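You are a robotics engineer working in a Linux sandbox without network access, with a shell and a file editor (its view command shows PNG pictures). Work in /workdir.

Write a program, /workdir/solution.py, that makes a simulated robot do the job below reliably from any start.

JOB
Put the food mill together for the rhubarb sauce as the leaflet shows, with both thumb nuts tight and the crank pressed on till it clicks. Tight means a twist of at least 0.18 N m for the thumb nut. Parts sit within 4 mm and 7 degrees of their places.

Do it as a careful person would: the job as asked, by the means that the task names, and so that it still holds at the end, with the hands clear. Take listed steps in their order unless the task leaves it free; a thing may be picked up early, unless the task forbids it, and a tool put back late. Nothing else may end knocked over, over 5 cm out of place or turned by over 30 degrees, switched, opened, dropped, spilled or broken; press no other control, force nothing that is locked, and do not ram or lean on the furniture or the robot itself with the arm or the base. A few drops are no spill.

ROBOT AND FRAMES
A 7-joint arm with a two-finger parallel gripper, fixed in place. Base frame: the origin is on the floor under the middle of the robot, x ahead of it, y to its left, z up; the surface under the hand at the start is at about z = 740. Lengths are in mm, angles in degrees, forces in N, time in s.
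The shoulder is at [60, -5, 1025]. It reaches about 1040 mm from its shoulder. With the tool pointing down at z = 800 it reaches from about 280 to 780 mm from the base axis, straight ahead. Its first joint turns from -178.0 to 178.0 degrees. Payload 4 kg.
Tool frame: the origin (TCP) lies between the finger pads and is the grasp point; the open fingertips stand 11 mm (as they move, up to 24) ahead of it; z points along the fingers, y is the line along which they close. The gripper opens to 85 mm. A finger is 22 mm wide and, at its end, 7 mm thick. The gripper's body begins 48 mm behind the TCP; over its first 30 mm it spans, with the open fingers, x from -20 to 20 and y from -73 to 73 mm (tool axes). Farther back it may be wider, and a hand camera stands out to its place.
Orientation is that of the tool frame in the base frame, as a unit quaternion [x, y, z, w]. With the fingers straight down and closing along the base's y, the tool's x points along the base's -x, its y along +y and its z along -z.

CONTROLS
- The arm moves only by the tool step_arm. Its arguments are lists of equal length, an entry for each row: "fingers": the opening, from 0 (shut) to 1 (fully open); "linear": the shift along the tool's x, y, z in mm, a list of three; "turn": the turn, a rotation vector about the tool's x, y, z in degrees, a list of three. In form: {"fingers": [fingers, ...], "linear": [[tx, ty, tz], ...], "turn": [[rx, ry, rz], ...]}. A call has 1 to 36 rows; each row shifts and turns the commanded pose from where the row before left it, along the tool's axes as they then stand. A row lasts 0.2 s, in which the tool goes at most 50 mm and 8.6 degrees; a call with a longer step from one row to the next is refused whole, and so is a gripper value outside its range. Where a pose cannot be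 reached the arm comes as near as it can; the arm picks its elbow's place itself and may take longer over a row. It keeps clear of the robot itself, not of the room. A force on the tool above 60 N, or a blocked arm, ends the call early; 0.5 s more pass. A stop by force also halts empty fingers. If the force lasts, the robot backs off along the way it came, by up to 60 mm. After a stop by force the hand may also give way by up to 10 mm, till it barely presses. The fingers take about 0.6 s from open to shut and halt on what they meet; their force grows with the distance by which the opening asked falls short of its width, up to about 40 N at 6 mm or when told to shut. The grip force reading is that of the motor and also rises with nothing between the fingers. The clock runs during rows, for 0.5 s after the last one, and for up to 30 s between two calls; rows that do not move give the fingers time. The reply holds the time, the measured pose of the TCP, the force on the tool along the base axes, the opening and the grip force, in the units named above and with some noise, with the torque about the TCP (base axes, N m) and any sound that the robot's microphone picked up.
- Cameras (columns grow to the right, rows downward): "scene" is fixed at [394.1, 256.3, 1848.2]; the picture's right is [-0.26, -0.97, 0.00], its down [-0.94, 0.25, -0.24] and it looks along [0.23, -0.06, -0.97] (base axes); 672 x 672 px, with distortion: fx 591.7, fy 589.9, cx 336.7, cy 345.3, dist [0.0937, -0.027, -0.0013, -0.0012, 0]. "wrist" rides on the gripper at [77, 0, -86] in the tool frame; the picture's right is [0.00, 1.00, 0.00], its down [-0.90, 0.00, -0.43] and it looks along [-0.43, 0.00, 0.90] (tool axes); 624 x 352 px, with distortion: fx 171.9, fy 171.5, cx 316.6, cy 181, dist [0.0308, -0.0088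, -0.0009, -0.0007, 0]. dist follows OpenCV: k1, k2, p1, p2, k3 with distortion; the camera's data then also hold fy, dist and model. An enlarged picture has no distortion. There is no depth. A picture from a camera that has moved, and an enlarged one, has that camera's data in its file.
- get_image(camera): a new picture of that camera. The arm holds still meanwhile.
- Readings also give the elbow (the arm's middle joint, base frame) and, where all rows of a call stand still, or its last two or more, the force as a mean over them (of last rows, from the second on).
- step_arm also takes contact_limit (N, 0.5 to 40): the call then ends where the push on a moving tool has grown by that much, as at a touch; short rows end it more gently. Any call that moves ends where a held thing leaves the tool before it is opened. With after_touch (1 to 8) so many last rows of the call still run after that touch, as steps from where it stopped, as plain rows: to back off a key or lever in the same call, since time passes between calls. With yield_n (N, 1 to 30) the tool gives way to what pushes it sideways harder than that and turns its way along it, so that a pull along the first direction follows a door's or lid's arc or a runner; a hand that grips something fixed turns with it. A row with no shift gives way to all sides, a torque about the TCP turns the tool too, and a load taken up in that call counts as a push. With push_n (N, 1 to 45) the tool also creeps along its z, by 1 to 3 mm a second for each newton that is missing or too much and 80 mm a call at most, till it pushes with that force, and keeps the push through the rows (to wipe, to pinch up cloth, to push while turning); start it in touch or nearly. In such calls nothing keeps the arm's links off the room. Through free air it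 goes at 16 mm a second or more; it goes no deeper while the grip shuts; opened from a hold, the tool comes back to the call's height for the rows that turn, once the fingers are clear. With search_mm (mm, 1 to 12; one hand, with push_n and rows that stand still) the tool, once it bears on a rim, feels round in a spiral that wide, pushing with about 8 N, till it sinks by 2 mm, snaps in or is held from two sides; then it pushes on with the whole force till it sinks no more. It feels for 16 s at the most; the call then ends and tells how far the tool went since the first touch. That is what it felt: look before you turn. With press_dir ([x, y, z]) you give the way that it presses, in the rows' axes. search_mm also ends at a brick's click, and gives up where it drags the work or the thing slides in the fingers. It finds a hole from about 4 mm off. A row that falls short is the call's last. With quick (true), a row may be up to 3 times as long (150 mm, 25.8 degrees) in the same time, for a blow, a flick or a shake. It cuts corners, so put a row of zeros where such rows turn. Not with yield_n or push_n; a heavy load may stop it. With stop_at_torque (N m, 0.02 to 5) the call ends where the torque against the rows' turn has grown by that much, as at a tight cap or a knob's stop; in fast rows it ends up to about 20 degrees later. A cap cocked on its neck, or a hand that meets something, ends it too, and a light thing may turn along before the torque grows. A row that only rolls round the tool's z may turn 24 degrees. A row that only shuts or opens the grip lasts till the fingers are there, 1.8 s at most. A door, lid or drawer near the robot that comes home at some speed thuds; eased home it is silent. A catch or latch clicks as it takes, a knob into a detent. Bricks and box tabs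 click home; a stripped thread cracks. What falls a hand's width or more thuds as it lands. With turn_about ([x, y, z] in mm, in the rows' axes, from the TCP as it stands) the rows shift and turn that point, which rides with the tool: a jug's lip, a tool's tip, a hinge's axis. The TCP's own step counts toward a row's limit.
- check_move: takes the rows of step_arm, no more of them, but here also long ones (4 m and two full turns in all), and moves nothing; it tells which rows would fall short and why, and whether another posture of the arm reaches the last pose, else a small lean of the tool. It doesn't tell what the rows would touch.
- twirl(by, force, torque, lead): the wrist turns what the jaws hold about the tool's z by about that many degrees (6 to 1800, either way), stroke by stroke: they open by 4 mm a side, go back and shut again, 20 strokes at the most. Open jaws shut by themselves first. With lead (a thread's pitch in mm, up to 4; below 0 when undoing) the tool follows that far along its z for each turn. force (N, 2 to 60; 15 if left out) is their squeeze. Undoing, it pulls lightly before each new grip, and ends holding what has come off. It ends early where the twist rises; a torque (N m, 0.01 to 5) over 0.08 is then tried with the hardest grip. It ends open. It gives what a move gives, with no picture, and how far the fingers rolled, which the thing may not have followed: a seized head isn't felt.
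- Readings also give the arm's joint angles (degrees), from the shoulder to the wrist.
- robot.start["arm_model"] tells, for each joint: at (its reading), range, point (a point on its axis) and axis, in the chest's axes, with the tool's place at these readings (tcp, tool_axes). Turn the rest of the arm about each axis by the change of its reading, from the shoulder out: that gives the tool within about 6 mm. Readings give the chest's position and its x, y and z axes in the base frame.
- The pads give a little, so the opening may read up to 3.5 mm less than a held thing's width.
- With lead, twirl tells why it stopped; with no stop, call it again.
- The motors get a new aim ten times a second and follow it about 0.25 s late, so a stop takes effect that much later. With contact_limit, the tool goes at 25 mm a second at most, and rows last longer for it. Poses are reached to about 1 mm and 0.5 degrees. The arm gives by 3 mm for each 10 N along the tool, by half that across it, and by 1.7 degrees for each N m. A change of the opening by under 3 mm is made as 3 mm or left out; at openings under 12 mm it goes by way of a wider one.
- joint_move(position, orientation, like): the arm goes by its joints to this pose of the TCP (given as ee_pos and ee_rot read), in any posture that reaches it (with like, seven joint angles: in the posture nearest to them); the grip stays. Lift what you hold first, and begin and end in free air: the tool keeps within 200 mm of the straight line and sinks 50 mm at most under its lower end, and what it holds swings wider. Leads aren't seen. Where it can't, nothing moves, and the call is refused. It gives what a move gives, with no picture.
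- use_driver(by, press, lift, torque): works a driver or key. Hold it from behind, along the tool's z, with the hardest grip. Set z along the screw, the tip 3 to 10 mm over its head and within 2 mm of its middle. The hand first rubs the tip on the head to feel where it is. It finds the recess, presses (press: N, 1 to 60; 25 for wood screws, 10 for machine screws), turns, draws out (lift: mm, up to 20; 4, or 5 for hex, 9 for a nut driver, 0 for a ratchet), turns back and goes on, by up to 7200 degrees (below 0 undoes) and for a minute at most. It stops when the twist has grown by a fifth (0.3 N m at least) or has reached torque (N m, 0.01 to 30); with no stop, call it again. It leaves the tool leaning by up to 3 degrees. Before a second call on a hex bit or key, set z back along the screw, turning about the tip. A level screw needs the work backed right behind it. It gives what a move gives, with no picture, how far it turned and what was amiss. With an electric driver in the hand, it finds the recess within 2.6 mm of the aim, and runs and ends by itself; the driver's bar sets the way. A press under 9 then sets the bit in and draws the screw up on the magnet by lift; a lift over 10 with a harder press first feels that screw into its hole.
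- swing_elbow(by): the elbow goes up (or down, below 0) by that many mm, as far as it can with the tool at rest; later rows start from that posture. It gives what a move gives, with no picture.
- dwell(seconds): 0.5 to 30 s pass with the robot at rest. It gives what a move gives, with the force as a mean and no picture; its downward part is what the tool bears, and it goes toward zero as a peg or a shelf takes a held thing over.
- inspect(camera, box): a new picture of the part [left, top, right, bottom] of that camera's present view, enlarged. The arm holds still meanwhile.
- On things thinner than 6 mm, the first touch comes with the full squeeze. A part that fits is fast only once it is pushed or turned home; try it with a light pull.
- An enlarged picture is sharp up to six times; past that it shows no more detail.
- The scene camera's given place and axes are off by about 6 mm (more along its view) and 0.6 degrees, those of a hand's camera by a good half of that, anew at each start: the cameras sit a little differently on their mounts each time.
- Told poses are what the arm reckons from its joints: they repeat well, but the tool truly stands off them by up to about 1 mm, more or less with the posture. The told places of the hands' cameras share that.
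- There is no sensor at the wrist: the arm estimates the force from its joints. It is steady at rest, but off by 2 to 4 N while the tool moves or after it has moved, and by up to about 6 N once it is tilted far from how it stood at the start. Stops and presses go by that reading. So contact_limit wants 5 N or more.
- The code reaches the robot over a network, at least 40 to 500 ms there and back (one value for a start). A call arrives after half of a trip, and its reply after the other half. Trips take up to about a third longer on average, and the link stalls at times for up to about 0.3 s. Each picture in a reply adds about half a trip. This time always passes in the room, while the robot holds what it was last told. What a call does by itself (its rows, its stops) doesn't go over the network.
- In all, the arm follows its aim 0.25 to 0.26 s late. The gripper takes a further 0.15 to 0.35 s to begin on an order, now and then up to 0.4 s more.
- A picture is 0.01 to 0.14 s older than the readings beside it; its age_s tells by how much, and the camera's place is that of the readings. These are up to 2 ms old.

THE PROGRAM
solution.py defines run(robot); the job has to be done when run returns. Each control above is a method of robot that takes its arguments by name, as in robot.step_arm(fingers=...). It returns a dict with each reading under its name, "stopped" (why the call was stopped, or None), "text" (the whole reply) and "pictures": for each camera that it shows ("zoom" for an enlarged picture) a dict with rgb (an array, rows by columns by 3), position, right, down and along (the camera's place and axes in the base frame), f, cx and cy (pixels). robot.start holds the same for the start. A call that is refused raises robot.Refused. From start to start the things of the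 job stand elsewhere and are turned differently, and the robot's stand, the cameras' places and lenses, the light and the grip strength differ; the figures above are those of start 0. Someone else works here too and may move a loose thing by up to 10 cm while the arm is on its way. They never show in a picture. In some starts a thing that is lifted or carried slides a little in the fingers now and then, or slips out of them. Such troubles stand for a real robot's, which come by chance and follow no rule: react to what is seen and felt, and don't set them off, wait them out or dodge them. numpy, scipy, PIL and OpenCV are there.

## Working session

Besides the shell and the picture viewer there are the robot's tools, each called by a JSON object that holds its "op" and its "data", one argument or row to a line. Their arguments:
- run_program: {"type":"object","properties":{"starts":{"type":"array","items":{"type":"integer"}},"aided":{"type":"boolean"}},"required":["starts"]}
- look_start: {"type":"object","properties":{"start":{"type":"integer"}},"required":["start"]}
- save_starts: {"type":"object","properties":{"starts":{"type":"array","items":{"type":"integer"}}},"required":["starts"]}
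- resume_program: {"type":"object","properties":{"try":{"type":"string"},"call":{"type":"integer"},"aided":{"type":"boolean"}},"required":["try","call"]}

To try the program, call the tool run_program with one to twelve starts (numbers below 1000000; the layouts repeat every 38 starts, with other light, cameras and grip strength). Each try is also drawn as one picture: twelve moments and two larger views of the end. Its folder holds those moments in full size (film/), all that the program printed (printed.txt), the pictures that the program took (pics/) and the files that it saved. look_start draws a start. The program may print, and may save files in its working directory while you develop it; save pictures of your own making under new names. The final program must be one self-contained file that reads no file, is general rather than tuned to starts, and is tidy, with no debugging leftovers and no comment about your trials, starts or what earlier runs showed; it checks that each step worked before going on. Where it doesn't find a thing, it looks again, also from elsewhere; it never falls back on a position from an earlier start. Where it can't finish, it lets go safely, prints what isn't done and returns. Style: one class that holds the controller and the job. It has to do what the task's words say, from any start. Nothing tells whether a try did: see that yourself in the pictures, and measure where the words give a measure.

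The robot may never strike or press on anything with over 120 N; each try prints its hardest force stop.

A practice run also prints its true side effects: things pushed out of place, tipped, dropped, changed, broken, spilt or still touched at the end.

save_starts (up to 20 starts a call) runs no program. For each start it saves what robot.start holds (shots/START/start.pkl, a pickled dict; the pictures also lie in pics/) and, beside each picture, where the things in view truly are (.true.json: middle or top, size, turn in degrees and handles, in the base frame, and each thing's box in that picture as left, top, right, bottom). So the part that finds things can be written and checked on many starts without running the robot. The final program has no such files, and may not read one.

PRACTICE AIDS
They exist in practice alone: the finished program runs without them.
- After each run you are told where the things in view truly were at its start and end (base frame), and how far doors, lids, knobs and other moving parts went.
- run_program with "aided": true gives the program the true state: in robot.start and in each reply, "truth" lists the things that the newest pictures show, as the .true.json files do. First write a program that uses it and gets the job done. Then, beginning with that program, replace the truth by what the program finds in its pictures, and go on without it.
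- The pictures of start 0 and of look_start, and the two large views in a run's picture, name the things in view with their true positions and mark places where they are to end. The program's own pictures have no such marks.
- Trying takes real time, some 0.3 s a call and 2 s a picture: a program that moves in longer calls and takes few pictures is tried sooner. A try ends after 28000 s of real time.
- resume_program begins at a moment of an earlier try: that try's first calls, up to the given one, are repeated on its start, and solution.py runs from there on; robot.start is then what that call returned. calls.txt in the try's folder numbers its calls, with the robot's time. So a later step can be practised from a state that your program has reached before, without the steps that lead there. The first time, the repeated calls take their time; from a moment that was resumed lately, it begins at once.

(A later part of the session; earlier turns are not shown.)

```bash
            middle = apply(part.T, kind.middle)
            T, share = best_of([T] + [guess for view in views
                                      for guess, _ in recognise(kind, view, middle, rest_turns(kind), 12)])
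        if tilt_of(T) < (7 if kind.radius < 20 else 1.5):
            T = with_axis(T @ pose(kind.middle), Z) @ pose(-kind.middle)
        return T if share > 0.52 else None

    def locate(self, kind):
        for _ in range(3):
            part = self.spot(kind)
            T = self.measure(part, search=True)
            if T is not None:
                part.T = T
                return part
            self.forget(part)
            self.refuted.append(part)
            self.survey()
        raise RuntimeError(f"the {kind.name} is not where it seems to be")

    def locate_mill(self):
        for _ in range(3):
            T = self.measure(self.mill, (10, 10, 1, 0.02, 0.02, 5), True) if self.fitted(STAND) else None
            if T is not None:
                turn = wrap(rotvec(inv(self.mill.T) @ T)[2], self.mill.kind.period)
                return self.move_mill(with_axis(pose(T[:3, 3], rotvec(self.mill.T)), Z) @ spin(turn) @ inv(self.mill.T))
            self.survey()
        raise RuntimeError("the stand is nowhere to be seen")

    def calibrate_cameras(self):
        """Works out how the cameras sit on their mounts, with the sieve's holes as the target."""
        self.survey()
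        disc = self.spot(DISC)
        sightings, obstacles = [(self.view_of(disc, "scene"), disc.T)], self.obstacles()
        for roll, lean, at in ((135, 0, (20, 0, 200)), (70, 30, (40, 0, 130)), (45, 0, (20, 30, 100)),
                               (-45, 0, (20, 0, 90)), (-70, 30, (40, 0, 130)), (-135, 0, (20, -50, 160))):
            middle = apply(disc.T, DISC.middle)
            poses = [pose(middle, bearing(middle - SHOULDER) * Z) @ spin(-lean - more, Y) @ spin(roll) @ spin(180, X)
                     @ pose(-back * Z - at) for back in (0, 40) for more in (0, -10, 10, 20, 30)]
            poses = [T for T in poses if posture(T) is not None and self.clearance(T, self.opening, obstacles) > 24]
            if poses:
                self.travel(poses[0])
                leeway = 45 if len(sightings) == 1 else 20
                view = self.view_of(disc, margin=leeway)
                T = recognise(DISC, view, middle, [pose(turn=rotvec(disc.T))], leeway)[0][0]
                if len(sightings) == 1:
                    offset = (T - disc.T)[:3, 3] * [1, 1, 0]
                    for thing in self.things:
                        thing.T = shifted(thing.T, offset)
                    obstacles = self.obstacles()
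                sightings.append((view, T))
        corrections = calibrate(sightings, disc.T)
        if corrections is None:
            raise RuntimeError("the views of the sieve disc do not agree")
        self.corrections = corrections

    def check_mill(self):
        """Looks from where the hand is whether the mill still stands where it stood."""
        view = self.view_of(self.mill)
        view.doubt = 0.01
        T, share = max((fit(self.mill.kind, self.mill.T, [view], (5, 5, 0.01, 0.001, 0.001, 3), reaches)
                        for reaches in ((5, 3, 2, 1.2, 0.8), (1.5, 1, 0.8))), key=lambda pair: pair[1])
        if share > 0.45:
            self.move_mill(T @ inv(self.mill.T))
        return share > 0.45

    def holding(self):
        return self.opening > max(self.held.grip.width - 7, 1.0)

    def check_hold(self):
        """Makes sure that the part is in the fingers, and measures how it sits there."""
        part, kind = self.held, self.held.kind
        if not self.holding():
            raise RuntimeError(f"the {kind.name} is not in the fingers")
        part.T = self.tool @ self.in_hand
        view, pads = self.view_of(part), self.tool @ pose(14 * Z)
        view.doubt = 0.01
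        if kind is BOWL or kind is PAN:
            slack = (0.1, 1, 2, 4, 6, 3)
        else:
            slack = (0.03, 0.05, 2, 0.2, 0.3 if kind.radius < 20 else 6, 1)
        starts = [pads @ pose(slide * Z, swing * Y) @ inv(pads) @ part.T
                  for slide, swing in ((0, 0), (4, 0), (8, 0), (0, -8), (0, 8))]
        fits = [fit(kind, T, [view], slack, (3, 2, 1.2, 0.8, 0.5), part.T, pads) for T in starts]
        T, share = max(fits, key=lambda pair: pair[1] + 0.02 * (pair is fits[0]))
        if share < 0.45:
            raise RuntimeError(f"the {kind.name} does not sit in the fingers as it should")
        part.T, self.in_hand = T, inv(self.tool) @ T

    # ------------------------------------------------------------ taking and setting down

    def ease(self, T, opening, retreat, obstacles, gap=0.8):
        """The cost of working with the hand at T and leaving by retreat; inf where it cannot."""
        poses = [shifted(T, s * retreat) for s in (0, 0.25, 0.5, 1)]
        postures = [posture(P) for P in poses]
        if any(q is None for q in postures) or np.abs(postures[0] - postures[-1]).max() > 40:
            return np.inf
        room = min(self.clearance(P, opening, obstacles) for P in poses)
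        if room < gap:
            return np.inf
        stretch = max(norm(wrist_of(P) - SHOULDER) for P in poses)
        return (lean_cost(T) + max(stretch - 705, 0) + 4 * max(3 - room, 0) + max(abs(postures[0][6]) - 110, 0) / 5
                + max(30 - postures[0][5], 0))

    def best_goal(self, goals, G, width, rise, obstacles, twists=(0,)):
        """The (cost, index) of the goal at which a part in the hold G is most easily set down and twisted."""
        best = (np.inf, None)
        for i, goal in enumerate(goals):
            cost = lean_cost(goal @ G)
            for twist in twists:
                if cost < best[0] - 1:
                    cost = max(cost, self.ease(goal @ spin(-twist) @ G, width + 12, rise * Z, obstacles))
            if cost < best[0] - 1:
                best = (cost, i)
        return best

    def plan_hold(self, part, grips, goals, rise, twists=(0,)):
        """The easiest grip that takes the part from where it lies to one of the goals, or None."""
        kind, obstacles, placings = part.kind, self.obstacles(part), {}
        options = [(g.cost + lean_cost(T @ g.G) + lean_cost(goals[0] @ g.G), T, g)
                   for T in like_poses(kind, part.T) for g in grips]
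        best = (np.inf, None, None)
        for least, T, g in sorted(options, key=lambda option: option[0]):
            T = T @ g.G
            if least >= best[0] - 1:
                break
            if tilt_of(T) < 95 or box_gap(hand(round(g.width + 6)).boxes, apply(inv(g.G), kind.shape.cloud)) < 1.2:
                continue
            cost = g.cost + self.ease(T, g.width + 13, -45 * T[:3, 2], obstacles, 1.2)
            if cost < best[0]:
                G = g.G if kind.period else spin(-bearing(g.G[:3, 1])) @ g.G
                key = tuple(G.round(1).ravel())
                if key not in placings:
                    placings[key] = self.best_goal(goals, G, g.width, rise, obstacles, twists)[0]
                if cost + placings[key] < best[0]:
                    best = (cost + placings[key], T @ inv(G), Record(**vars(g) | {"G": G}))
        if best[2]:
            part.T = best[1]
        return best[2]

    def take(self, part, grip):
        kind = part.kind
        self.set_fingers(grip.width + 13)
        self.travel(part.T @ grip.G @ pose(-45 * Z))
        view = self.view_of(part)
        view.doubt = 0.01
        T, share = fit(kind, part.T, [view], (1, 1, 0.03, 0.01, 0.01, 0.01), (2, 1.2, 0.8))
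        if share < 0.45:
            raise RuntimeError(f"the {kind.name} is no longer where it was")
        part.T = T
        if self.glide(T @ grip.G, 25, contact_limit=9):
            raise RuntimeError(f"the fingers met something on their way to the {kind.name}")
        in_hand = inv(self.tool) @ T
        in_hand[1, 3] -= (in_hand @ grip.G)[1, 3]
        self.set_fingers(0)
        self.held, self.in_hand, part.grip = part, in_hand, grip
        self.rise()
        self.check_hold()

    def let_go(self):
        part = self.held
        part.T = self.tool @ self.in_hand
        self.set_fingers(part.grip.width + 12)
        self.held = None
        if part.kind is BOWL or part.kind is PAN:
            self.glide(self.aim @ pose(-45 * Z), 60)
        else:
            self.rise()

    def free_spots(self, part):
        """Points on the boards that are well away from edges and other things."""
        points = self.obstacles(part).data
        clutter = cKDTree(points[points[:, 2] > BOARD + 2, :2])
        grid = [[x, y, 8] for x in range(-100, 101, 25) for y in range(-80, 81, 20)]
        spots = np.reshape([apply(t.T, grid) for t in self.loose(PARTS_BOARD) + self.loose(PAN_BOARD)], (-1, 3))
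        room = clutter.query(spots[:, :2])[0]
        cost = (np.abs(np.linalg.norm((spots - SHOULDER)[:, :2], axis=1) - 540) / 4 - np.minimum(room, 110)
                + np.linalg.norm(spots - part.T[:3, 3], axis=1) / 20)
        chosen = []
        for i in np.argsort(cost):
            if room[i] > part.kind.radius + 15 and all(norm(spots[i] - other) > 90 for other in chosen):
                chosen.append(spots[i])
        return chosen[:3]

    def rests(self, part):
        """Lists of poses in which the part can be left on a board: upright, then on its side, top to the robot."""
        kind, spots = part.kind, self.free_spots(part)
        if not spots:
            raise RuntimeError(f"no room to set the {kind.name} down")
        upright = [(spot, spin(yaw)) for spot in spots for yaw in range(0, 360, 20)]
        sides = ([spin(-90) @ spin(80, X), spin(90) @ spin(-80, X)] if kind is CRANK else
                 [spin(-90, Y) @ spin(roll) for roll in (90, 270)] if kind.radius < 45 else [])
        lying = [(spot, spin(bearing(spot - SHOULDER) + yaw) @ side)
                 for spot in spots for yaw in (-15, -45, 15, -75) for side in sides]
        return [[resting(kind, *pair) for pair in pairs] for pairs in (upright, lying) if pairs]

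    def set_down(self):
        part = self.held
        for goals in self.rests(part):
            index = self.best_goal(goals, part.grip.G, part.grip.width, 40, self.obstacles())[1]
            if index is not None:
                self.travel(shifted(goals[index], 35 * Z) @ inv(self.in_hand))
                self.check_hold()
                if not self.glide(shifted(goals[index], 5 * Z) @ inv(self.in_hand), 25, contact_limit=8):
                    self.glide(shifted(goals[index], -0.6 * Z) @ inv(self.in_hand), 6, contact_limit=6)
                return self.let_go()
        raise RuntimeError(f"no way to set the {part.kind.name} down")

    def pick(self, step):
        """Gets the step's part into a hold that suits its place, setting it down anew on the way if need be."""
        kind = step.kind
        for _ in range(4):
            part = self.locate(kind)
            grip = self.plan_hold(part, fitting_grips(kind), self.places(step), step.clear + 20, twists_of(kind))
            if grip:
                return self.take(part, grip)
            grips = (self.plan_hold(part, righting_grips(kind), goals, 40) for goals in self.rests(part))
            if not (grip := next(filter(None, grips), None)):
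                break
            self.take(part, grip)
            self.set_down()
        raise RuntimeError(f"no way to take hold of the {kind.name}")

    # ------------------------------------------------------------ the job

    def insert(self, step):
        """Lowers the held part into its place, and feels for the way in where it meets a rim."""
        kind, grip = step.kind, self.held.grip
        index = self.best_goal(self.places(step), grip.G, grip.width, step.clear + 18, self.obstacles(), twists_of(kind))[1]
        if index is None:
            self.set_down()
            raise RuntimeError(f"this hold on the {kind.name} no longer suits its place")

        def over(height):
            return self.places(step)[index] @ pose(height * Z) @ inv(self.in_hand)

        def gap():
            return (self.tool @ self.in_hand - self.places(step)[index])[2, 3]

        self.travel(over(step.clear + 18))
        if not self.check_mill():
            self.locate_mill()
            raise RuntimeError("the mill was not where it had been")
        self.check_hold()
        self.glide(over(step.clear + 12), 25)
        self.clicked = False
        if not self.glide(over(step.entry + 4), 20, contact_limit=8):
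            self.glide(over(-2), 6, contact_limit=7)
        if 2.5 < gap() < step.entry + 4:
            self.follow([self.aim] * 3, push_n=9, search_mm=3, press_dir=(-self.aim[2, :3]).tolist())
            self.aim = self.tool
            if gap() > 2.5:
                self.glide(shifted(self.aim, -(gap() + 2) * Z), 6, contact_limit=7)
        if gap() > 2.5 or not self.holding():
            raise RuntimeError(f"the {kind.name} did not go in")

    def twist(self, axis, angle, **options):
        """Turns the hand clockwise about the upright through the point axis, following the thread."""
        turns = np.linspace(0, angle, int(abs(angle) / 8.4) + 2)[1:]
        return self.follow([pose(axis - THREAD_PITCH * a / 360 * Z, -a * Z) @ pose(-axis) @ self.aim for a in turns],
                           **options)

    def stroke(self, axis, angle, squeeze, readings=1):
        """One turn of a nut and back.  Gives the twist that it took: the fall in torque as the fingers open."""
        def torque():
            replies = [self.reply] + [self.robot.dwell(seconds=0.5) for _ in range(readings - 1)]
            return np.mean([reply["ft_torque"][2] - np.cross(axis - reply["ee_pos"], reply["contact_force"])[2]
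                            for reply in replies])

        self.set_fingers(squeeze)
        if self.opening < 22.6 and self.reply["gripper_force"] < 5 or self.twist(axis, angle):
            raise RuntimeError("the thumb nut cannot be turned")
        loaded = torque()
        self.set_fingers(37)
        taken = loaded - torque()
        self.twist(axis, -angle)
        return taken

    def tighten(self, nut, seat):
        """Runs the nut down with a light grip, then tightens it in short strokes till it takes the full twist."""
        obstacles, goals = self.obstacles(nut), [seat @ spin(yaw) for yaw in range(0, 360, 15)]
        plans = [(*self.best_goal(goals, g.G, 25, 30, obstacles, range(0, 121, 30)), g)
                 for g in stem_grips(10 * Z, 25, (5, 2), 30, [0]) if g.pitch % 10 == 0]
        _, index, grip = min(plans, key=lambda plan: plan[0] + plan[2].cost)
        if index is None:
            raise RuntimeError("no way to turn the thumb nut")
        start, axis = goals[index] @ grip.G, seat[:3, 3]
        self.set_fingers(37)
        self.travel(shifted(start, 30 * Z))
        if self.glide(start, 25, contact_limit=9):
            raise RuntimeError("the fingers met something on their way to the thumb nut")
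        if not any(self.stroke(axis, 120 - 10 * (k % 3), 21) > 0.1 for k in range(26)):
            raise RuntimeError("the thumb nut does not come to its seat")
        if not any(self.stroke(axis, angle, 0, 4) > TIGHT for angle in range(10, 40, 3)):
            raise RuntimeError("the thumb nut does not come tight")
        self.rise()

    def press(self, crank):
        """Presses on the crank's hub with the shut fingers, harder and harder, till it clicks."""
        obstacles = self.obstacles()
        poses = [crank.T @ g.G @ pose(9 * np.sign(g.pitch) * X) for g in stem_grips(18 * Z, 0, [0], 20, range(0, 360, 30))]
        cost, T = min(((self.ease(shifted(T, 4 * Z), 0, 26 * Z, obstacles), T) for T in poses), key=lambda pair: pair[0])
        if cost == np.inf:
            raise RuntimeError("no way to press on the crank")
        self.set_fingers(0)
        self.travel(shifted(T, 30 * Z))
        self.glide(shifted(T, 3 * Z), 25, contact_limit=8)
        while not self.clicked and self.reply["contact_force"][2] < 48 and self.tool[2, 3] > T[2, 3] - 12:
            if self.glide(shifted(self.aim, -2 * Z), 10):
                break
        self.rise()
        if not self.clicked:
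            raise RuntimeError("the crank did not click")

    def confirm(self, part, goals):
        """Looks whether the part sits at one of the goals."""
        kind = part.kind
        part.T = min(goals, key=lambda goal: norm(rotvec(inv(goal) @ part.T)))
        T = self.measure(part)
        if T is None:
            self.forget(part)
            raise RuntimeError(f"the {kind.name} is not to be seen in its place")
        distance, angle = mismatch(kind, T, part.T)
        part.T, part.fitted = T, distance < 3.5 and (angle < 6 or kind.radius < 20)
        if not part.fitted:
            raise RuntimeError(f"the {kind.name} does not sit right")

    def do_step(self, step):
        kind = step.kind
        placed = [t for t in self.fitted(kind) if t.step is step]
        if not placed:
            if not self.held:
                self.pick(step)
            self.insert(step)
            placed = [self.held]
            if kind is NUT:
                self.glide(shifted(self.aim, np.clip(self.reply["contact_force"][2] - 5, -4, 4) * 0.3 * Z))
                self.twist((self.aim @ self.in_hand)[:3, 3], max(twists_of(NUT)))
            self.let_go()
            placed[0].step = step
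            self.confirm(placed[0], self.places(step))
        if kind is NUT:
            seat = pose([*placed[0].T[:2, 3], self.places(step)[0][2, 3] - THREAD_LENGTH])
            self.tighten(placed[0], seat)
            self.confirm(placed[0], [seat])
        if kind is CRANK and not self.clicked:
            self.press(placed[0])

    def recover(self):
        """Frees the hand after something went wrong, and looks where things are if a part was lost."""
        lost = self.held and not self.holding()
        if lost:
            self.forget(self.held)
            self.held = None
        if not self.held and self.asked_opening < self.opening - 1:
            self.set_fingers(min(self.opening + 12, 85))
        self.rise()
        if lost:
            self.survey()

    def persist(self, action, *arguments):
        """Tries the action a few times; tells whether it came off."""
        for attempt in range(6):
            try:
                if attempt:
                    self.recover()
                action(*arguments)
                return True
            except (RuntimeError, self.robot.Refused) as trouble:
                print(f"Setback: {trouble}")
        return False

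    def withdraw(self):
        if self.held:
            self.set_down()
        self.park()

    def assemble(self):
        to_do = list(STEPS)
        if all(self.persist(action) for action in (self.calibrate_cameras, self.survey, self.locate_mill)):
            while to_do and self.persist(self.do_step, to_do[0]):
                to_do.pop(0)
        if to_do:
            self.persist(self.recover)
        self.persist(self.withdraw)
        print("Not done: " + ", ".join(s.kind.name for s in to_do) if to_do else "The food mill is put together.")


def run(robot):
    FoodMill(robot).assemble()
''')
open('src/g_mill.py','w').write(s)

s=open('src/e_grips.py').read()
cut("def righting_grips",None,'''def righting_grips(kind):
    """The holds with which a part can be stood up, or laid where it is easier to take."""
    if kind is CRANK:
        return stem_grips([44, 0, 24], 21.5, (7, 5, 3), 90, [a + b for a in (90, 270) for b in range(-40, 41, 10)])
    sizes = {"thumb nut": (10, 25, (5, 3, 1), 135), "spring": (14, 18, (6, 3, 0), 90),
             "leg": (65, 14, (5, 2, -1), 90), "paddle": (60, 12, (8, 4), 90)}
    if kind.name not in sizes:
        return fitting_grips(kind)
    height, width, bites, pitch = sizes[kind.name]
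    return stem_grips(height * Z, width, bites, pitch)


def twists_of(kind):
    """The angles through which the hand must be able to turn a part once it is in place."""
    return (0, 40, 80, 120) if kind is NUT else (0,)


def lean_cost(T):
    return np.degrees(np.arccos(np.clip(-T[2, 2], -1, 1))) ** 2 / 60
''')
sub("def grip(at,",'''def like_poses(kind, T):
    """T and, for a part whose two ends are alike, T turned over."""
    over = T @ pose(kind.middle, 180 * X) @ pose(-kind.middle)
    return [T, over] if kind.name in ("leg", "spring", "bridge") else [T]


def resting(kind, spot, turn):
    """The pose in which the part, so turned, rests with its middle over the spot."""
    T = turn @ pose(-kind.middle)
    return shifted(T, spot - apply(T, kind.shape.cloud)[:, 2].min() * Z)


def grip(at,''')
sub('''    if kind is DISC:
''','''    if kind is LEG:
        return [pose()] + [spin(90, heading(a)) for a in range(0, 180, 4)]
    if kind is DISC:
''')
open('src/e_grips.py','w').write(s)

s=open('src/f_find.py').read()
sub("[1080, 750, BOARD]])\n","[1080, 750, BOARD]])\nTABLE_MIDDLE, TABLE_REACH = np.array([190, 250, 0]), np.array([405, 600, 50])  # from the parts board\n")
sub(''', views=[view], fitted=False,
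                                guesses=[T for T, _ in fits]))''',", views=[view], fitted=False))")
open('src/f_find.py','w').write(s)

s=open('src/d_vision.py').read()
sub('''    """From several views of the sieve disc near T: its pose and a correction for each camera's mount."""
    sightings = []
    for view in views:
        P = recognise(DISC, view, apply(T, DISC.middle), [pose(turn=rotvec(T))], 26)[0][0]
        P = fit(DISC, P, [view], (5, 5, 10, 3, 3, 0.01))[0]
''','''    """A correction for each camera's mount, from views of the sieve disc near T and the pose that each shows."""
    sightings = []
    for view, P in views:
        P = fit(DISC, with_axis(pose(P[:3, 3], rotvec(T)), P[:3, 2]), [view], (5, 5, 10, 3, 3, 0.01))[0]
''')
sub("return unpack(result.x) if","return unpack(result.x)[1] if")
open('src/d_vision.py','w').write(s)
E
cat > dev/tail.py <<'E'


# ======== dev harness
import pickle,time,os,sys
np.set_printoptions(suppress=True,precision=2,linewidth=200)
KINDS={k.name:k for k in (STAND,BOWL,LEG,PAN,DISC,PADDLE,SPRING,BRIDGE,NUT,CRANK,PARTS_BOARD,PAN_BOARD,LEAFLET)}
T0=time.time()
say=print
LOG=open('log.txt','w',buffering=1)
def print(*a):
    say(*a,file=LOG)
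    if str(a[0]).startswith(('Setback','Not done','The food')): say(SPY[0].n,str(a[0])[:90])
def P6(T): return np.r_[T[:3,3],rotvec(T)]
SPY=[]
class Spy:
    def __init__(s,r): s.r=r; s.n=0; s.start=r.start; s.Refused=r.Refused; s.truth=[]; s.known=[]; s.see(r.start); SPY.append(s)
    def see(s,o):
        if not o.get('truth'): return
        s.truth=o['truth']
        for t in s.truth:
            if all(k['name']!=t['name'] or norm(np.subtract(k['centre'],t['centre']))>6 for k in s.known):
                if s.n and norm(np.subtract(t['centre'],s.pos))>75: print(f'  ~{s.n} truth new',t['name'],t['centre'],t['yaw'],t['tilt'])
                s.known.append(t)
    def __getattr__(s,name):
        def f(**k):
            fr=sys._getframe(1)
            while fr.f_code.co_name in('follow','glide','swing'): fr=fr.f_back
            try: o=getattr(s.r,name)(**k)
            except s.Refused as e: print('  #REFUSED',name,e,np.round(k.get('like',0))); raise
            s.n+=1; s.pos=o.get('ee_pos',vars(s).get('pos',[0,0,0]))
            if name=='inspect': s.see(o)
            if name not in('inspect','dwell','get_image','check_move') or 'heard' in o['text']:
                ex=[l[:70] for l in o['text'].split('\n') if not l.startswith(('clock','ee_','contact_f','ft_t','width','gripper_f','joint','elbow','chest','mean f'))]
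                print(f"  #{s.n} {fr.f_code.co_name} t{o.get('clock',0):.0f} p{o.get('ee_pos')} F{o.get('contact_force')} w{o.get('width')} g{o.get('gripper_force')} q{[round(a) for a in o.get('joint angles',[])]}".replace(', ',','),*[f'{a[:4]}={b}' for a,b in k.items() if not isinstance(b,list)],*ex)
            return o
        return f
_fit=fit
FITS=[]
def fit(kind,T,views,*a,**k):
    r=_fit(kind,T,views,*a,**k)
    if sys._getframe(1).f_code.co_name!='recognise': FITS.append((kind,T,views,r)); del FITS[:-30]
    return r
def draw(v,kind,T):
    im=v.rgb[:,:,::-1].copy(); _,px,_=outline_in(v,kind.shape,T,v.others)
    for u in px: cv2.circle(im,(int(u[0]*8),int(u[1]*8)),5,(0,255,0),-1,cv2.LINE_AA,3)
    return im
def packed(v): return Record(**vars(v)|dict(fields={},rgb=cv2.imencode('.png',v.rgb)[1],others=[(solid(o.cones,o.boxes),P) for o,P in v.others]))
_calibrate=calibrate
def calibrate(views,T):
    pickle.dump(([(packed(v),P) for v,P in views],T),open(f'v/{SPY[0].n:04d}_cal.pkl','wb'))
    r=_calibrate(views,T); print('@ cal',r and {k:P6(v) for k,v in r.items()}); return r
class Dev(FoodMill):
    def __init__(s,robot,state=None):
        os.makedirs('v',exist_ok=True)
        if state: s.robot=Spy(robot); s.reply=robot.start; s.load_state('/workdir/runs/'+state)
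        else: super().__init__(Spy(robot))
    def true(s,kind,T):
        tr=[t for t in s.robot.truth if t['name'].endswith(kind.name)]
        if not tr: return ''
        c=apply(T,kind.middle+(9*Y if kind is PAN else 0)); t=min(tr,key=lambda t:norm(c-t['centre']))
        return f" err {(c-t['centre']).round(1)} ttilt {t['tilt']} tyaw {t['yaw']:.0f}"
    def report(s,tag,last=False):
        if not FITS: return
        kind,T0_,views,(T,share)=FITS[-1] if last else max(FITS,key=lambda f:f[3][1])
        print(f'@{s.robot.n} {tag} {kind.name} share {share:.2f} at',apply(T,kind.middle).round(1),f'tilt {tilt_of(T):.1f} yaw {bearing(T[:3,0]):.1f} moved',np.round(mismatch(kind,T,FITS[0][1]),1),s.true(kind,T))
        for i,v in enumerate(views[:2]): cv2.imwrite(f'v/{s.robot.n:04d}_{tag}_{kind.name.split()[-1]}{i}.jpg',draw(v,kind,T))
        pickle.dump((kind.name,FITS[0][1],T,s.tool,[packed(v) for v in views],s.robot.truth),open(f'v/{s.robot.n:04d}_{tag}.pkl','wb'))
    def save(s,tag):
        d={k:v for k,v in vars(s).items() if k not in('robot','things','held')}
        d['things']=[Record(**vars(t)|dict(kind=t.kind.name,views=[],step=[i for i,x in enumerate(STEPS) if x is getattr(t,'step',0)])) for t in s.things]; d['held']=[i for i,t in enumerate(s.things) if t is s.held]; d['refuted']=[]
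        pickle.dump(d,open(f'state_{s.robot.n}.pkl','wb')); print(f'== {tag} call {s.robot.n} rt {time.time()-T0:.0f} cpu {time.process_time():.0f}')
    def load_state(s,f):
        d=pickle.load(open(f,'rb')); vars(s).update(d); s.robot.n=int(f.split('_')[-1][:-4]); s.robot.pos=s.reply['ee_pos']
        for t in s.things: t.kind=KINDS[t.kind]; t.step=STEPS[t.step[0]] if t.step else None
        s.held=s.things[d['held'][0]] if d['held'] else None
    def do_step(s,step):
        s.save('begin %d %s'%([x is step for x in STEPS].index(True),step.kind.name)); super().do_step(step)
    def tiles(s,camera):
        t=list(super().tiles(camera)); pickle.dump([packed(v) for v in t],open(f'v/{s.robot.n:04d}_tiles.pkl','wb')); return t
    def survey(s,*a):
        super().survey(*a); FITS.clear()
        print(f'@{s.robot.n} survey',*[f"{t.kind.name.split()[-1]} {t.merit:.2f} {apply(t.T,t.kind.middle)[:2].round().astype(int)} t{tilt_of(t.T):.0f};" for t in s.things if not t.fitted or t.kind is STAND])
    def rise(s):
        if sys._getframe(1).f_code.co_name=='take': s.report('pre',True); FITS.clear()
        super().rise()
    def stroke(s,axis,angle,squeeze,*a):
        r=super().stroke(axis,angle,squeeze,*a); tr=''
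        if r>.06 and s.robot.truth:
            s.robot.inspect(camera='wrist',box=[200,100,420,300]); tr=[(t['centre'][2],t['yaw']) for t in s.robot.truth if 'bridge' in t['name'] or 'nut' in t['name'] and norm(axis-t['centre'])<30]
        print(f'@{s.robot.n} stroke {angle} {squeeze} took {r:.2f}',tr); return r
def _wrap(name,last):
    def f(s,*a,**k):
        FITS.clear()
        try: return getattr(FoodMill,name)(s,*a,**k)
        finally:
            s.report(name.replace('check_',''),last); FITS.clear()
            if name=='check_hold' and s.held: print('   in hand vs plan',P6(pose(-14*Z)@s.in_hand@s.held.grip.G@pose(14*Z)),'pitch',s.held.grip.pitch,'bite',s.held.grip.bite,f'lean {180-tilt_of(s.tool):.0f}')
    setattr(Dev,name,f)
for _n,_l in (('measure',0),('check_hold',0),('check_mill',0),('take',1)): _wrap(_n,_l)
def run(robot):
    if not RESUME: return Dev(robot).assemble()
    m=Dev(robot,RESUME[0])
    for st in STEPS[RESUME[1]:RESUME[2]]:
        if not m.persist(m.do_step,st): break
E
cat > build.sh <<'E'
#!/bin/bash
# usage: build.sh [state first last]
cd /workdir; cat src/*.py dev/tail.py > solution.py
if [ -n "$1" ]; then echo "RESUME=('$1',$2,$3)" >> solution.py; else echo "RESUME=None" >> solution.py; fi
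python -m py_compile solution.py
E
chmod +x build.sh; ./build.sh; python - <<'E'
exec(open('dev/lib.py').read())
for g in stem_grips(18*Z,0,[0],20,[0]):
    T=g.G@pose(9*np.sign(g.pitch)*X); c=apply(T,hand(0).cloud); print(g.pitch,c[c[:,2].argmin()])
for x, y in ((430, 420), (600, 330), (600, -20), (430, -20)):
    T=pose([x, y, 1060], -12 * Y) @ spin(180, Y); print(posture(T),T[:3,2])
E
df -h /workdir | tail -1; du -sh runs
```

```text
-20 [ 1.88  7.   17.32]
-15 [ 1.93  7.   17.48]
-10 [ 1.97  7.   17.65]
-5 [ 1.99  7.   17.83]
0 [-11.   7.  18.]
5 [-1.99  7.   17.83]
10 [-1.97  7.   17.65]
15 [-1.93  7.   17.48]
20 [-1.88  7.   17.32]
[ 53.96  29.37  -0.    65.92   9.91  77.76 124.53] [ 0.21  0.   -0.98]
[ 34.75  38.98  -0.    49.09   6.87  82.08 144.89] [ 0.21  0.   -0.98]
[  22.81   27.33   41.72   75.83  -21.72   72.   -161.49] [ 0.21  0.   -0.98]
[  76.43   14.68   96.61  104.9   -20.2    66.34 -154.58] [ 0.21  0.   -0.98]
/dev/vda        252G  2.2G   80G   3% /
630M	runs
```

```bash
cd /workdir && wc -l src/*.py dev/*.py && cat build.sh && cat src/a_head.py src/b_shape.py src/c_parts.py
```

```text
   142 src/a_head.py
   108 src/b_shape.py
   137 src/c_parts.py
   223 src/d_vision.py
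    92 src/e_grips.py
   113 src/f_find.py
   729 src/g_mill.py
    19 dev/aided.py
    62 dev/collect.py
    33 dev/dims.py
    32 dev/dims2.py
    43 dev/dots.py
    32 dev/exp1.py
    16 dev/exp2.py
     8 dev/exp3.py
    18 dev/findtest.py
    36 dev/lib.py
    34 dev/rz.py
   104 dev/tail.py
  1981 total
#!/bin/bash
# usage: build.sh [state first last]
cd /workdir; cat src/*.py dev/tail.py > solution.py
if [ -n "$1" ]; then echo "RESUME=('$1',$2,$3)" >> solution.py; else echo "RESUME=None" >> solution.py; fi
python -m py_compile solution.py
"""Puts the food mill together.  Lengths are in mm, angles in degrees, poses are 4 x 4 matrices."""
import functools
import itertools
from types import SimpleNamespace as Record

import cv2
import numpy as np
from numpy.lib.stride_tricks import sliding_window_view
from scipy.optimize import least_squares
from scipy.spatial import cKDTree
from scipy.spatial.transform import Rotation

X, Y, Z = np.eye(3)
TABLE, BOARD = 740.0, 748.0


# ---------------------------------------------------------------- poses

def unit(v):
    return v / np.maximum(np.linalg.norm(v, axis=-1, keepdims=True), 1e-12)


def norm(v):
    return float(np.linalg.norm(v))


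def pose(at=(0, 0, 0), turn=(0, 0, 0)):
    """The pose with this origin and this rotation vector."""
    T = np.eye(4)
    T[:3, :3] = cv2.Rodrigues(np.radians(np.asarray(turn, float)))[0]
    T[:3, 3] = at
    return T


def spin(angle, axis=Z):
    return pose(turn=angle * axis)


def frame(at, y, z):
    """The pose with this z axis whose y axis is nearest to y."""
    z = unit(np.asarray(z, float))
    x = unit(np.cross(y, z))
    T = pose(at)
    T[:3, :3] = np.c_[x, np.cross(z, x), z]
    return T


def inv(T):
    out = np.eye(4)
    out[:3, :3] = T[:3, :3].T
    out[:3, 3] = -T[:3, 3] @ T[:3, :3]
    return out


def apply(T, points):
    return np.asarray(points, float) @ T[:3, :3].T + T[:3, 3]


def shifted(T, by):
    out = T.copy()
    out[:3, 3] += by
    return out


def rotvec(T):
    return Rotation.from_matrix(T[:3, :3]).as_rotvec(degrees=True)


def angle_between(a, b):
    return float(np.degrees(np.arccos(np.clip(unit(a) @ unit(b), -1, 1))))


def tilt_of(T):
    return angle_between(T[:3, 2], Z)


def bearing(v):
    return float(np.degrees(np.arctan2(v[1], v[0])))


def heading(angle):
    a = np.radians(angle)
    return np.stack([np.cos(a), np.sin(a), 0 * a], -1)


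def wrap(angle, period=360):
    return (angle + period / 2) % period - period / 2


def with_axis(T, axis):
    """T turned about its origin by the least angle that lays its z along axis."""
    out = pose(turn=unit(np.cross(T[:3, 2], axis)) * angle_between(T[:3, 2], axis)) @ T
    out[:3, 3] = T[:3, 3]
    return out


def between(A, B, s):
    T = A @ pose(turn=s * rotvec(inv(A) @ B))
    T[:3, 3] = A[:3, 3] + s * (B[:3, 3] - A[:3, 3])
    return T


# ---------------------------------------------------------------- the arm

SHOULDER = np.array([60.0, 0.0, 1025.0])
UPPER_ARM, FOREARM, HAND_LENGTH = 420.8, 314.4, 309.5
FULL_REACH = 729.0


def tool_at(q):
    """The tool's pose at these joint angles, for an arm without sideways offsets."""
    return (pose(SHOULDER, q[0] * Z) @ spin(q[1], Y) @ pose(UPPER_ARM * Z, -q[2] * Z) @ spin(q[3], Y)
            @ pose(FOREARM * Z, -q[4] * Z) @ spin(q[5], Y) @ pose(HAND_LENGTH * Z, (180 - q[6]) * Z))


def wrist_of(T):
    return T[:3, 3] - HAND_LENGTH * T[:3, 2]


def posture(T):
    """Joint angles with the elbow up that reach T well inside the joints' ranges, or None."""
    span = wrist_of(T) - SHOULDER
    d = norm(span)
    if not 275 < d < FULL_REACH or norm(span[:2]) < 190:
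        return None
    u = span / d
    side = unit(np.cross(Z, u))
    along = (UPPER_ARM ** 2 - FOREARM ** 2 + d * d) / (2 * d)
    for swivel in np.radians([0, 22, -22]):
        out = np.cos(swivel) * np.cross(u, side) + np.sin(swivel) * side
        upper = along * u + np.sqrt(UPPER_ARM ** 2 - along ** 2) * out
        sign = 1 if upper[:2] @ u[:2] > 0 else -1
        q1, q2 = bearing(sign * upper), sign * angle_between(upper, Z)
        A = spin(q1) @ spin(q2, Y)
        fore = (span - upper) @ A[:3, :3]
        q3, q4 = -bearing(fore), angle_between(fore, Z)
        A = inv(A @ spin(-q3) @ spin(q4, Y)) @ T
        q5, q6 = -bearing(A[:3, 2]), tilt_of(A)
        q7 = wrap(180 - bearing((inv(spin(-q5) @ spin(q6, Y)) @ A)[:3, 0]))
        if abs(q5) < 140 and 16 < q6 < 112 and abs(q7) < 165:
            return np.array([q1, q2, q3, q4, q5, q6, q7])
    return None


# ---------------------------------------------------------------- solids

def solid(cones=(), boxes=(), edges=(), cloud=(), skin=()):
    """cones and boxes hide what is behind them; edges are points with their tangents and, on a wire,
    its signed radius; cloud samples the surface; skin is points of round walls (axis x, y, radius, z, slope)."""
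    return Record(cones=np.reshape(cones, (-1, 6)), boxes=np.reshape(boxes, (-1, 3, 4)),
                  edges=np.reshape(edges, (-1, 7)), cloud=np.reshape(cloud, (-1, 3)),
                  skin=np.reshape(skin, (-1, 5)))


def union(*solids):
    return solid(**{key: np.concatenate([vars(s)[key] for s in solids]) for key in vars(solids[0])})


def spread(length, step):
    n = max(1, int(round(length / step)))
    return (np.arange(n) + 0.5) / n


def ring(r, z, at=(0, 0), wire=0):
    a = 360 * spread(2 * np.pi * r, 1.2 + r / 25)
    return solid(edges=np.c_[r * heading(a) + [*at, z], heading(a + 90), 0 * a + wire])


def line(p, q):
    p, q = np.array(p, float), np.array(q, float)
    s = spread(norm(q - p), 1.3 + norm(q - p) / 90)[:, None]
    return solid(edges=np.c_[p + s * (q - p), 0 * s + unit(q - p), 0 * s])


def lathe(profile, rings=(), at=(0, 0), grain=3.5):
    """A solid of revolution; its (radius, z) profile runs up the outside; rings are its sharp corners."""
    pieces = [ring(*profile[i], at) for i in rings]
    for (r0, z0), (r1, z1) in zip(profile, profile[1:]):
        length = np.hypot(r1 - r0, z1 - z0)
        pieces.append(solid(cones=[*at, r0, z0, r1, z1]))
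        if z1 > z0:
            pieces.append(solid(skin=[[*at, r0 + s * (r1 - r0), z0 + s * (z1 - z0), (r1 - r0) / (z1 - z0)]
                                      for s in spread(length, 1.3 + length / 40)]))
        for s in np.linspace(0, 1, int(length / grain) + 1, endpoint=False):
            r = r0 + s * (r1 - r0)
            pieces.append(solid(cloud=r * heading(360 * spread(2 * np.pi * r, grain)) + [*at, z0 + s * (z1 - z0)]))
    return union(*pieces)


def block(low, high, T=np.eye(4), edges=True, grain=3.5):
    low, high = np.minimum(low, high), np.maximum(low, high)
    T, half = T @ pose((low + high) / 2), (high - low) / 2
    grid = np.stack(np.meshgrid(*[np.linspace(-1, 1, int(2 * h / grain) + 2) for h in half]), -1).reshape(-1, 3)
    pieces = [solid(boxes=inv(T)[:3] / half[:, None], cloud=apply(T, grid[np.abs(grid).max(1) == 1] * half))]
    for axis, a, b in itertools.product(range(3 if edges else 0), (-1, 1), (-1, 1)):
        pieces.append(line(*apply(T, [np.roll([end, a, b], axis) * half for end in (-1, 1)])))
    return union(*pieces)


def hidden(shape, points, eye):
    """Which of the points the shape hides from the eye, all in the shape's frame."""
    ray, near = unit(eye - points), 0.9
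    out = np.zeros(len(points), bool)
    with np.errstate(all="ignore"):
        if len(shape.cones):
            cx, cy, r0, z0, r1, z1 = shape.cones.T
            px, py, pz = points[:, :1] - cx, points[:, 1:2] - cy, points[:, 2:] - z0
            dx, dy, dz = ray[:, :1], ray[:, 1:2], ray[:, 2:]
            rise = np.where(z1 == z0, 0.01, z1 - z0)
            k = (r1 - r0) / rise
            r = r0 + k * pz
            a, b = dx * dx + dy * dy - (k * dz) ** 2, px * dx + py * dy - r * k * dz
            root = np.sqrt(b * b - a * (px * px + py * py - r * r))
            for t in ((root - b) / a, (-root - b) / a):
                out |= ((t > near) & (np.abs((pz + t * dz) / rise - 0.5) <= 0.5)).any(1)
        if len(shape.boxes):
            p = np.einsum("bij,nj->inb", shape.boxes[..., :3], points) + shape.boxes[..., 3].T[:, None]
            d = np.einsum("bij,nj->inb", shape.boxes[..., :3], ray)
            enter, leave = (-p / d - 1 / np.abs(d)).max(0), (-p / d + 1 / np.abs(d)).min(0)
            out |= ((leave > enter + 0.3) & (leave > near)).any(1)
    return out


def contours(shape, T, eye, others=()):
    """Points and tangents of the edges and the outline that the eye sees, in the shape's frame."""
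    e = apply(inv(T), eye)
    cx, cy, r, z, k = shape.skin.T
    cos = (r + k * (e[2] - z)) / np.maximum(np.hypot(e[0] - cx, e[1] - cy), 1e-6)
    points, tangents, wire = np.split(shape.edges, [3, 6], axis=1)
    found = [np.c_[points + wire * unit(np.cross(tangents, e - points)), tangents]]
    for side in (-1, 1):
        out = heading(np.degrees(np.arctan2(e[1] - cy, e[0] - cx) + side * np.arccos(np.clip(cos, -1, 1))))
        rim = np.c_[np.c_[cx, cy, z] + (r[:, None] + 0.03) * out, unit(k[:, None] * out + Z)]
        found.append(rim[np.abs(cos) < 0.97])
    found = np.concatenate(found)
    foreshortening = np.linalg.norm(np.cross(found[:, 3:], unit(e - found[:, :3])), axis=1)
    found = found[foreshortening > 0.9 * (np.arange(len(found)) * 0.618 % 1) + 0.05]
    found = found[~hidden(shape, found[:, :3], e)]
    for other, place in others:
        found = found[~hidden(other, apply(inv(place) @ T, found[:, :3]), apply(inv(place), eye))]
    return found[:, :3], found[:, 3:]


def box_gap(boxes, points):
    """The least distance from the boxes to the points; below 0 if a point is inside."""
    if not len(points):
        return np.inf
    half = 1 / np.linalg.norm(boxes[..., :3], axis=2, keepdims=True)
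    out = (np.abs(boxes[..., :3] @ points.T + boxes[..., 3:]) - 1) * half
    return float((np.sqrt(np.square(np.maximum(out, 0)).sum(1)) + np.minimum(out.max(1), 0)).min())


# ---------------------------------------------------------------- the hand and the parts

SOCKETS = 70 * heading(np.array([90, 210, 330]))
STUDS = 74 * heading(np.array([0, 180]))
HOLDERS = np.array([[x, -100, 8] for x in (-110, -60, -10)])
SIEVE_HOLES = np.concatenate([r * heading(np.linspace(0, 360, int(np.pi * r / 2), endpoint=False)) + 3 * Z
                              for r in range(13, 38, 4)])


def fingertip(opening):
    """How far the fingertips stand ahead of the TCP."""
    return np.sqrt(57.15 ** 2 - (opening / 2 - 5.4) ** 2) - 32.9


@functools.cache
def hand(opening):
    """The gripper and its camera in the tool's frame; the first two boxes are the pads."""
    def link(a, b, width, thickness, side):
        a, b = np.array([0, side * a[0], a[1]]), np.array([0, side * b[0], b[1]])
        return block([-width, -thickness, -4], [width, thickness, norm(b - a) + 5], frame(a, Y, b - a), False, 60)

    tip, y = fingertip(opening), opening / 2
    knuckle = (56 + 0.16 * y, -66 - 0.55 * y)
    pieces = [block([-11, s * y, tip - 38], [11, s * (y + 7), tip], edges=False, grain=60) for s in (-1, 1)]
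    for s in (-1, 1):
        pieces += [link((y + 5, tip - 12), (y + 9, tip - 38), 8, 5, s),
                   link((y + 8, tip - 44), (y + 25, tip - 51), 14, 6.5, s),
                   link((12.7, -77), (y + 7.5, tip - 46), 19, 6, s),
                   link(knuckle, (y + 25, tip - 51), 14, 6.5, s), link((30, -84), knuckle, 10, 8, s)]
    return union(*pieces, block([-20, -30, -80], [20, 30, -48], edges=False, grain=60),
                 block([-40, -44, -300], [40, 44, -70], edges=False, grain=60))


CAMERA_BOX = block([40, -26, -122], [100, 26, -74], edges=False, grain=60)


def board(*extras):
    edges = [line([-140, s * 135, 8], [140, s * 135, 8]) for s in (-1, 1)]
    edges += [line([s * 155, -120, 8], [s * 155, 120, 8]) for s in (-1, 1)]
    return union(block([-155, -135, 4], [155, 135, 8], edges=False, grain=4.5), *edges, *extras)


def leaflet():
    face = pose(8 * Z, 30 * Y)
    rules = [[[0, y, 0], [0, y, 266]] for y in (-209, -202, -101, 0, 101, 202, 209)]
    rules += [[[0, -202, z], [0, 202, z]] for z in (0, 92.5, 180, 266, 297)]
    return union(block([1, -210, 0], [4, 210, 297], face, False, 9), *[line(*apply(face, ends)) for ends in rules])


def blade(start):
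    angles, rise = start + np.linspace(0, 100, 9), np.linspace(3.7, 19.8, 9)[:, None] * Z
    outer, inner = 38 * heading(angles) + rise, 11 * heading(angles) + rise
    pieces = [line(p, q) for p, q in zip([inner[0], *outer], [*outer, inner[-1]])]
    for p, q in zip(outer, outer[1:]):
        T = frame((p + q) / 2, q - p, np.cross((p + q) * [1, 1, 0], q - p))
        pieces.append(block([-27, -3, -2.8], [-0.5, 3, -1.5], T, edges=False))
    return union(*pieces)


def dot(size):
    return cv2.getStructuringElement(cv2.MORPH_ELLIPSE, (size, size))


def log_colours(rgb):
    return np.moveaxis(np.log(cv2.GaussianBlur(rgb, (0, 0), 0.8).astype(np.float32) + 6), 2, 0)


def goldness(rgb, gaps=15):
    """Brass against wood and board, with the gaps between a spring's coils closed."""
    r, g, b = log_colours(rgb)
    gold = np.clip(np.minimum(g - b - 0.15, 2.3 * g - 1.3 * r - b), 0.25, 0.6) - 0.25
    return 3 * cv2.morphologyEx(gold, cv2.MORPH_CLOSE, dot(gaps))


def kind(name, shape, period=0, tint=None, blur=0.7):
    """period is the turn about z after which the part looks the same; 0 for a round one."""
    middle = (shape.cloud.min(0) + shape.cloud.max(0)) / 2 * (1 if name == "crank" else Z)
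    return Record(name=name, shape=shape, period=period, tint=tint, blur=blur, middle=middle,
                  radius=np.linalg.norm(shape.cloud - middle, axis=1).max())


STAND = kind("stand", union(
    lathe([(86, 0), (86, 9), (84.5, 10), (35.5, 10), (35.5, 14), (32.5, 13.5), (32.3, 10), (0, 10)], (1, 4, 5)),
    *[lathe([(11.8, 10), (11.8, 29.2), (9, 30), (7.2, 28.3), (7.2, 10)], (1, 3), at[:2]) for at in SOCKETS]), 120)
BOWL = kind("bowl", lathe([(0, 0), (29, 0), (29, 6.5), (46.3, 19), (52, 44.8), (50, 46), (48.1, 45), (42.8, 20),
                           (25, 4.6), (0, 4.6)], (1, 4, 6)))
LEG = kind("leg", lathe([(0, 0), (5.2, 0), (7, 1.8), (7, 83.2), (5.2, 85), (0, 85)], (1, 2, 3, 4)))
PAN = kind("pan", union(
    lathe([(37, 0), (46, 0), (46, 7.5), (45.3, 8.5), (64.8, 53), (63.3, 54), (42.5, 8), (42, 4), (37, 3.2), (37, 0)],
          (8,)),
    ring(64.3, 54, wire=1.4), ring(64.3, 54, wire=-1.4),
    *[lathe([(11.9, 0), (11.9, 15), (0, 15.8)], (1,), at[:2]) for at in SOCKETS],
    *[block([s * 64, -10.9, 49.3], [s * 84, 10.9, 57]) for s in (-1, 1)],
    *[lathe([(3, 57), (3, 70.8), (1.8, 72), (0, 72)], (2,), at[:2]) for at in STUDS]), 360)
DISC = kind("sieve disc", lathe([(0, 0), (41, 0), (41, 2.9), (6, 3), (6, 21.4), (4.4, 23), (0, 23)], (2, 4, 5)))
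PADDLE = kind("paddle", union(
    lathe([(0, 0), (11, 0), (11, 27.4), (6, 28), (6, 89.4), (4.5, 91), (0, 91)], (1, 2, 3, 4, 5)),
    blade(0), blade(180)), 180)
SPRING = kind("spring", union(lathe([(0, 0.6), (9, 0.6), (9, 21.4), (0, 21.4)]),
                              *[ring(7.8, z, wire=w) for z in (1.4, 20.6) for w in (-1.3, 1.3)]), tint=goldness, blur=1)
BRIDGE = kind("bridge", union(block([-84, -11, 0], [84, 11, 6.8]),
                              ring(6.7, 6.8), *[ring(3.55, 6.8, at[:2]) for at in STUDS]), 180)
NUT = kind("thumb nut", lathe([(3.3, 15), (3.3, 0), (7.5, 0), (7.5, 5), (12.6, 5.3), (12.6, 14.5), (3.3, 15)],
                              (0, 1, 2, 4, 5)), blur=0.9)
CRANK = kind("crank", union(
    lathe([(6.2, 12), (6.2, 1.5), (7.7, 0), (10.9, 0.3), (10.9, 17), (10, 18), (0, 18)], (1, 3, 4)),
    block([9, -6, 0], [51.6, 6, 4.5]),
    lathe([(5.8, 4.5), (7.6, 11.5), (10.8, 19.4), (10.7, 27.8), (9.4, 31.1), (5, 33), (0, 33)], (0, 4), (44, 0))), 360)
PARTS_BOARD = kind("parts board", board(
    *[lathe([(6, 8), (6, 19), (0, 20)], (1,), at) for at in ((-85, 70), (-105, -15))],
    *[block([100, y - 4, 8], [140, y + 4, 16], edges=False) for y in (-50, 50)]), 360, blur=1.5)
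PAN_BOARD = kind("pan board", board(
    *[lathe([(11.6, 8), (11.6, 22), (8, 22)], (1,), at[:2]) for at in HOLDERS]), 360, blur=1.5)
LEAFLET = kind("leaflet", leaflet(), 360, blur=2.5)

INVENTORY = [(PAN, 1), (BOWL, 1), (DISC, 1), (BRIDGE, 1), (PADDLE, 1), (LEG, 3), (CRANK, 1), (SPRING, 1), (NUT, 2)]


def step(kind, base, at, clear, entry, yaws=range(0, 360, 15)):
    """A part goes to the point at of the part base.  From clear above that it is free of the mill;
    at entry above it the close fit begins."""
    return Record(kind=kind, base=base, at=at, clear=clear, entry=entry, yaws=yaws)


STEPS = [step(BOWL, STAND, 12 * Z, 12, 3),
         *[step(LEG, STAND, at + 12 * Z, 18, 18) for at in SOCKETS],
         step(PAN, STAND, 85 * Z, 12, 12, (0, 120, 240)),
         step(DISC, PAN, 4 * Z, 50, 6),
         step(PADDLE, DISC, 3 * Z, 48, 20, (0, 180)),
         step(SPRING, PADDLE, 28 * Z, 63, 63),
         step(BRIDGE, PAN, 57 * Z, 41, 41, (0, 180)),
         *[step(NUT, PAN, at + 71 * Z, 4, 1) for at in STUDS],
         step(CRANK, PADDLE, 80 * Z, 11, 11, (0, 180))]
THREAD_PITCH, THREAD_LENGTH = 1.0, 6.5
TIGHT = 0.27  # N m: half as much again as the job asks
```

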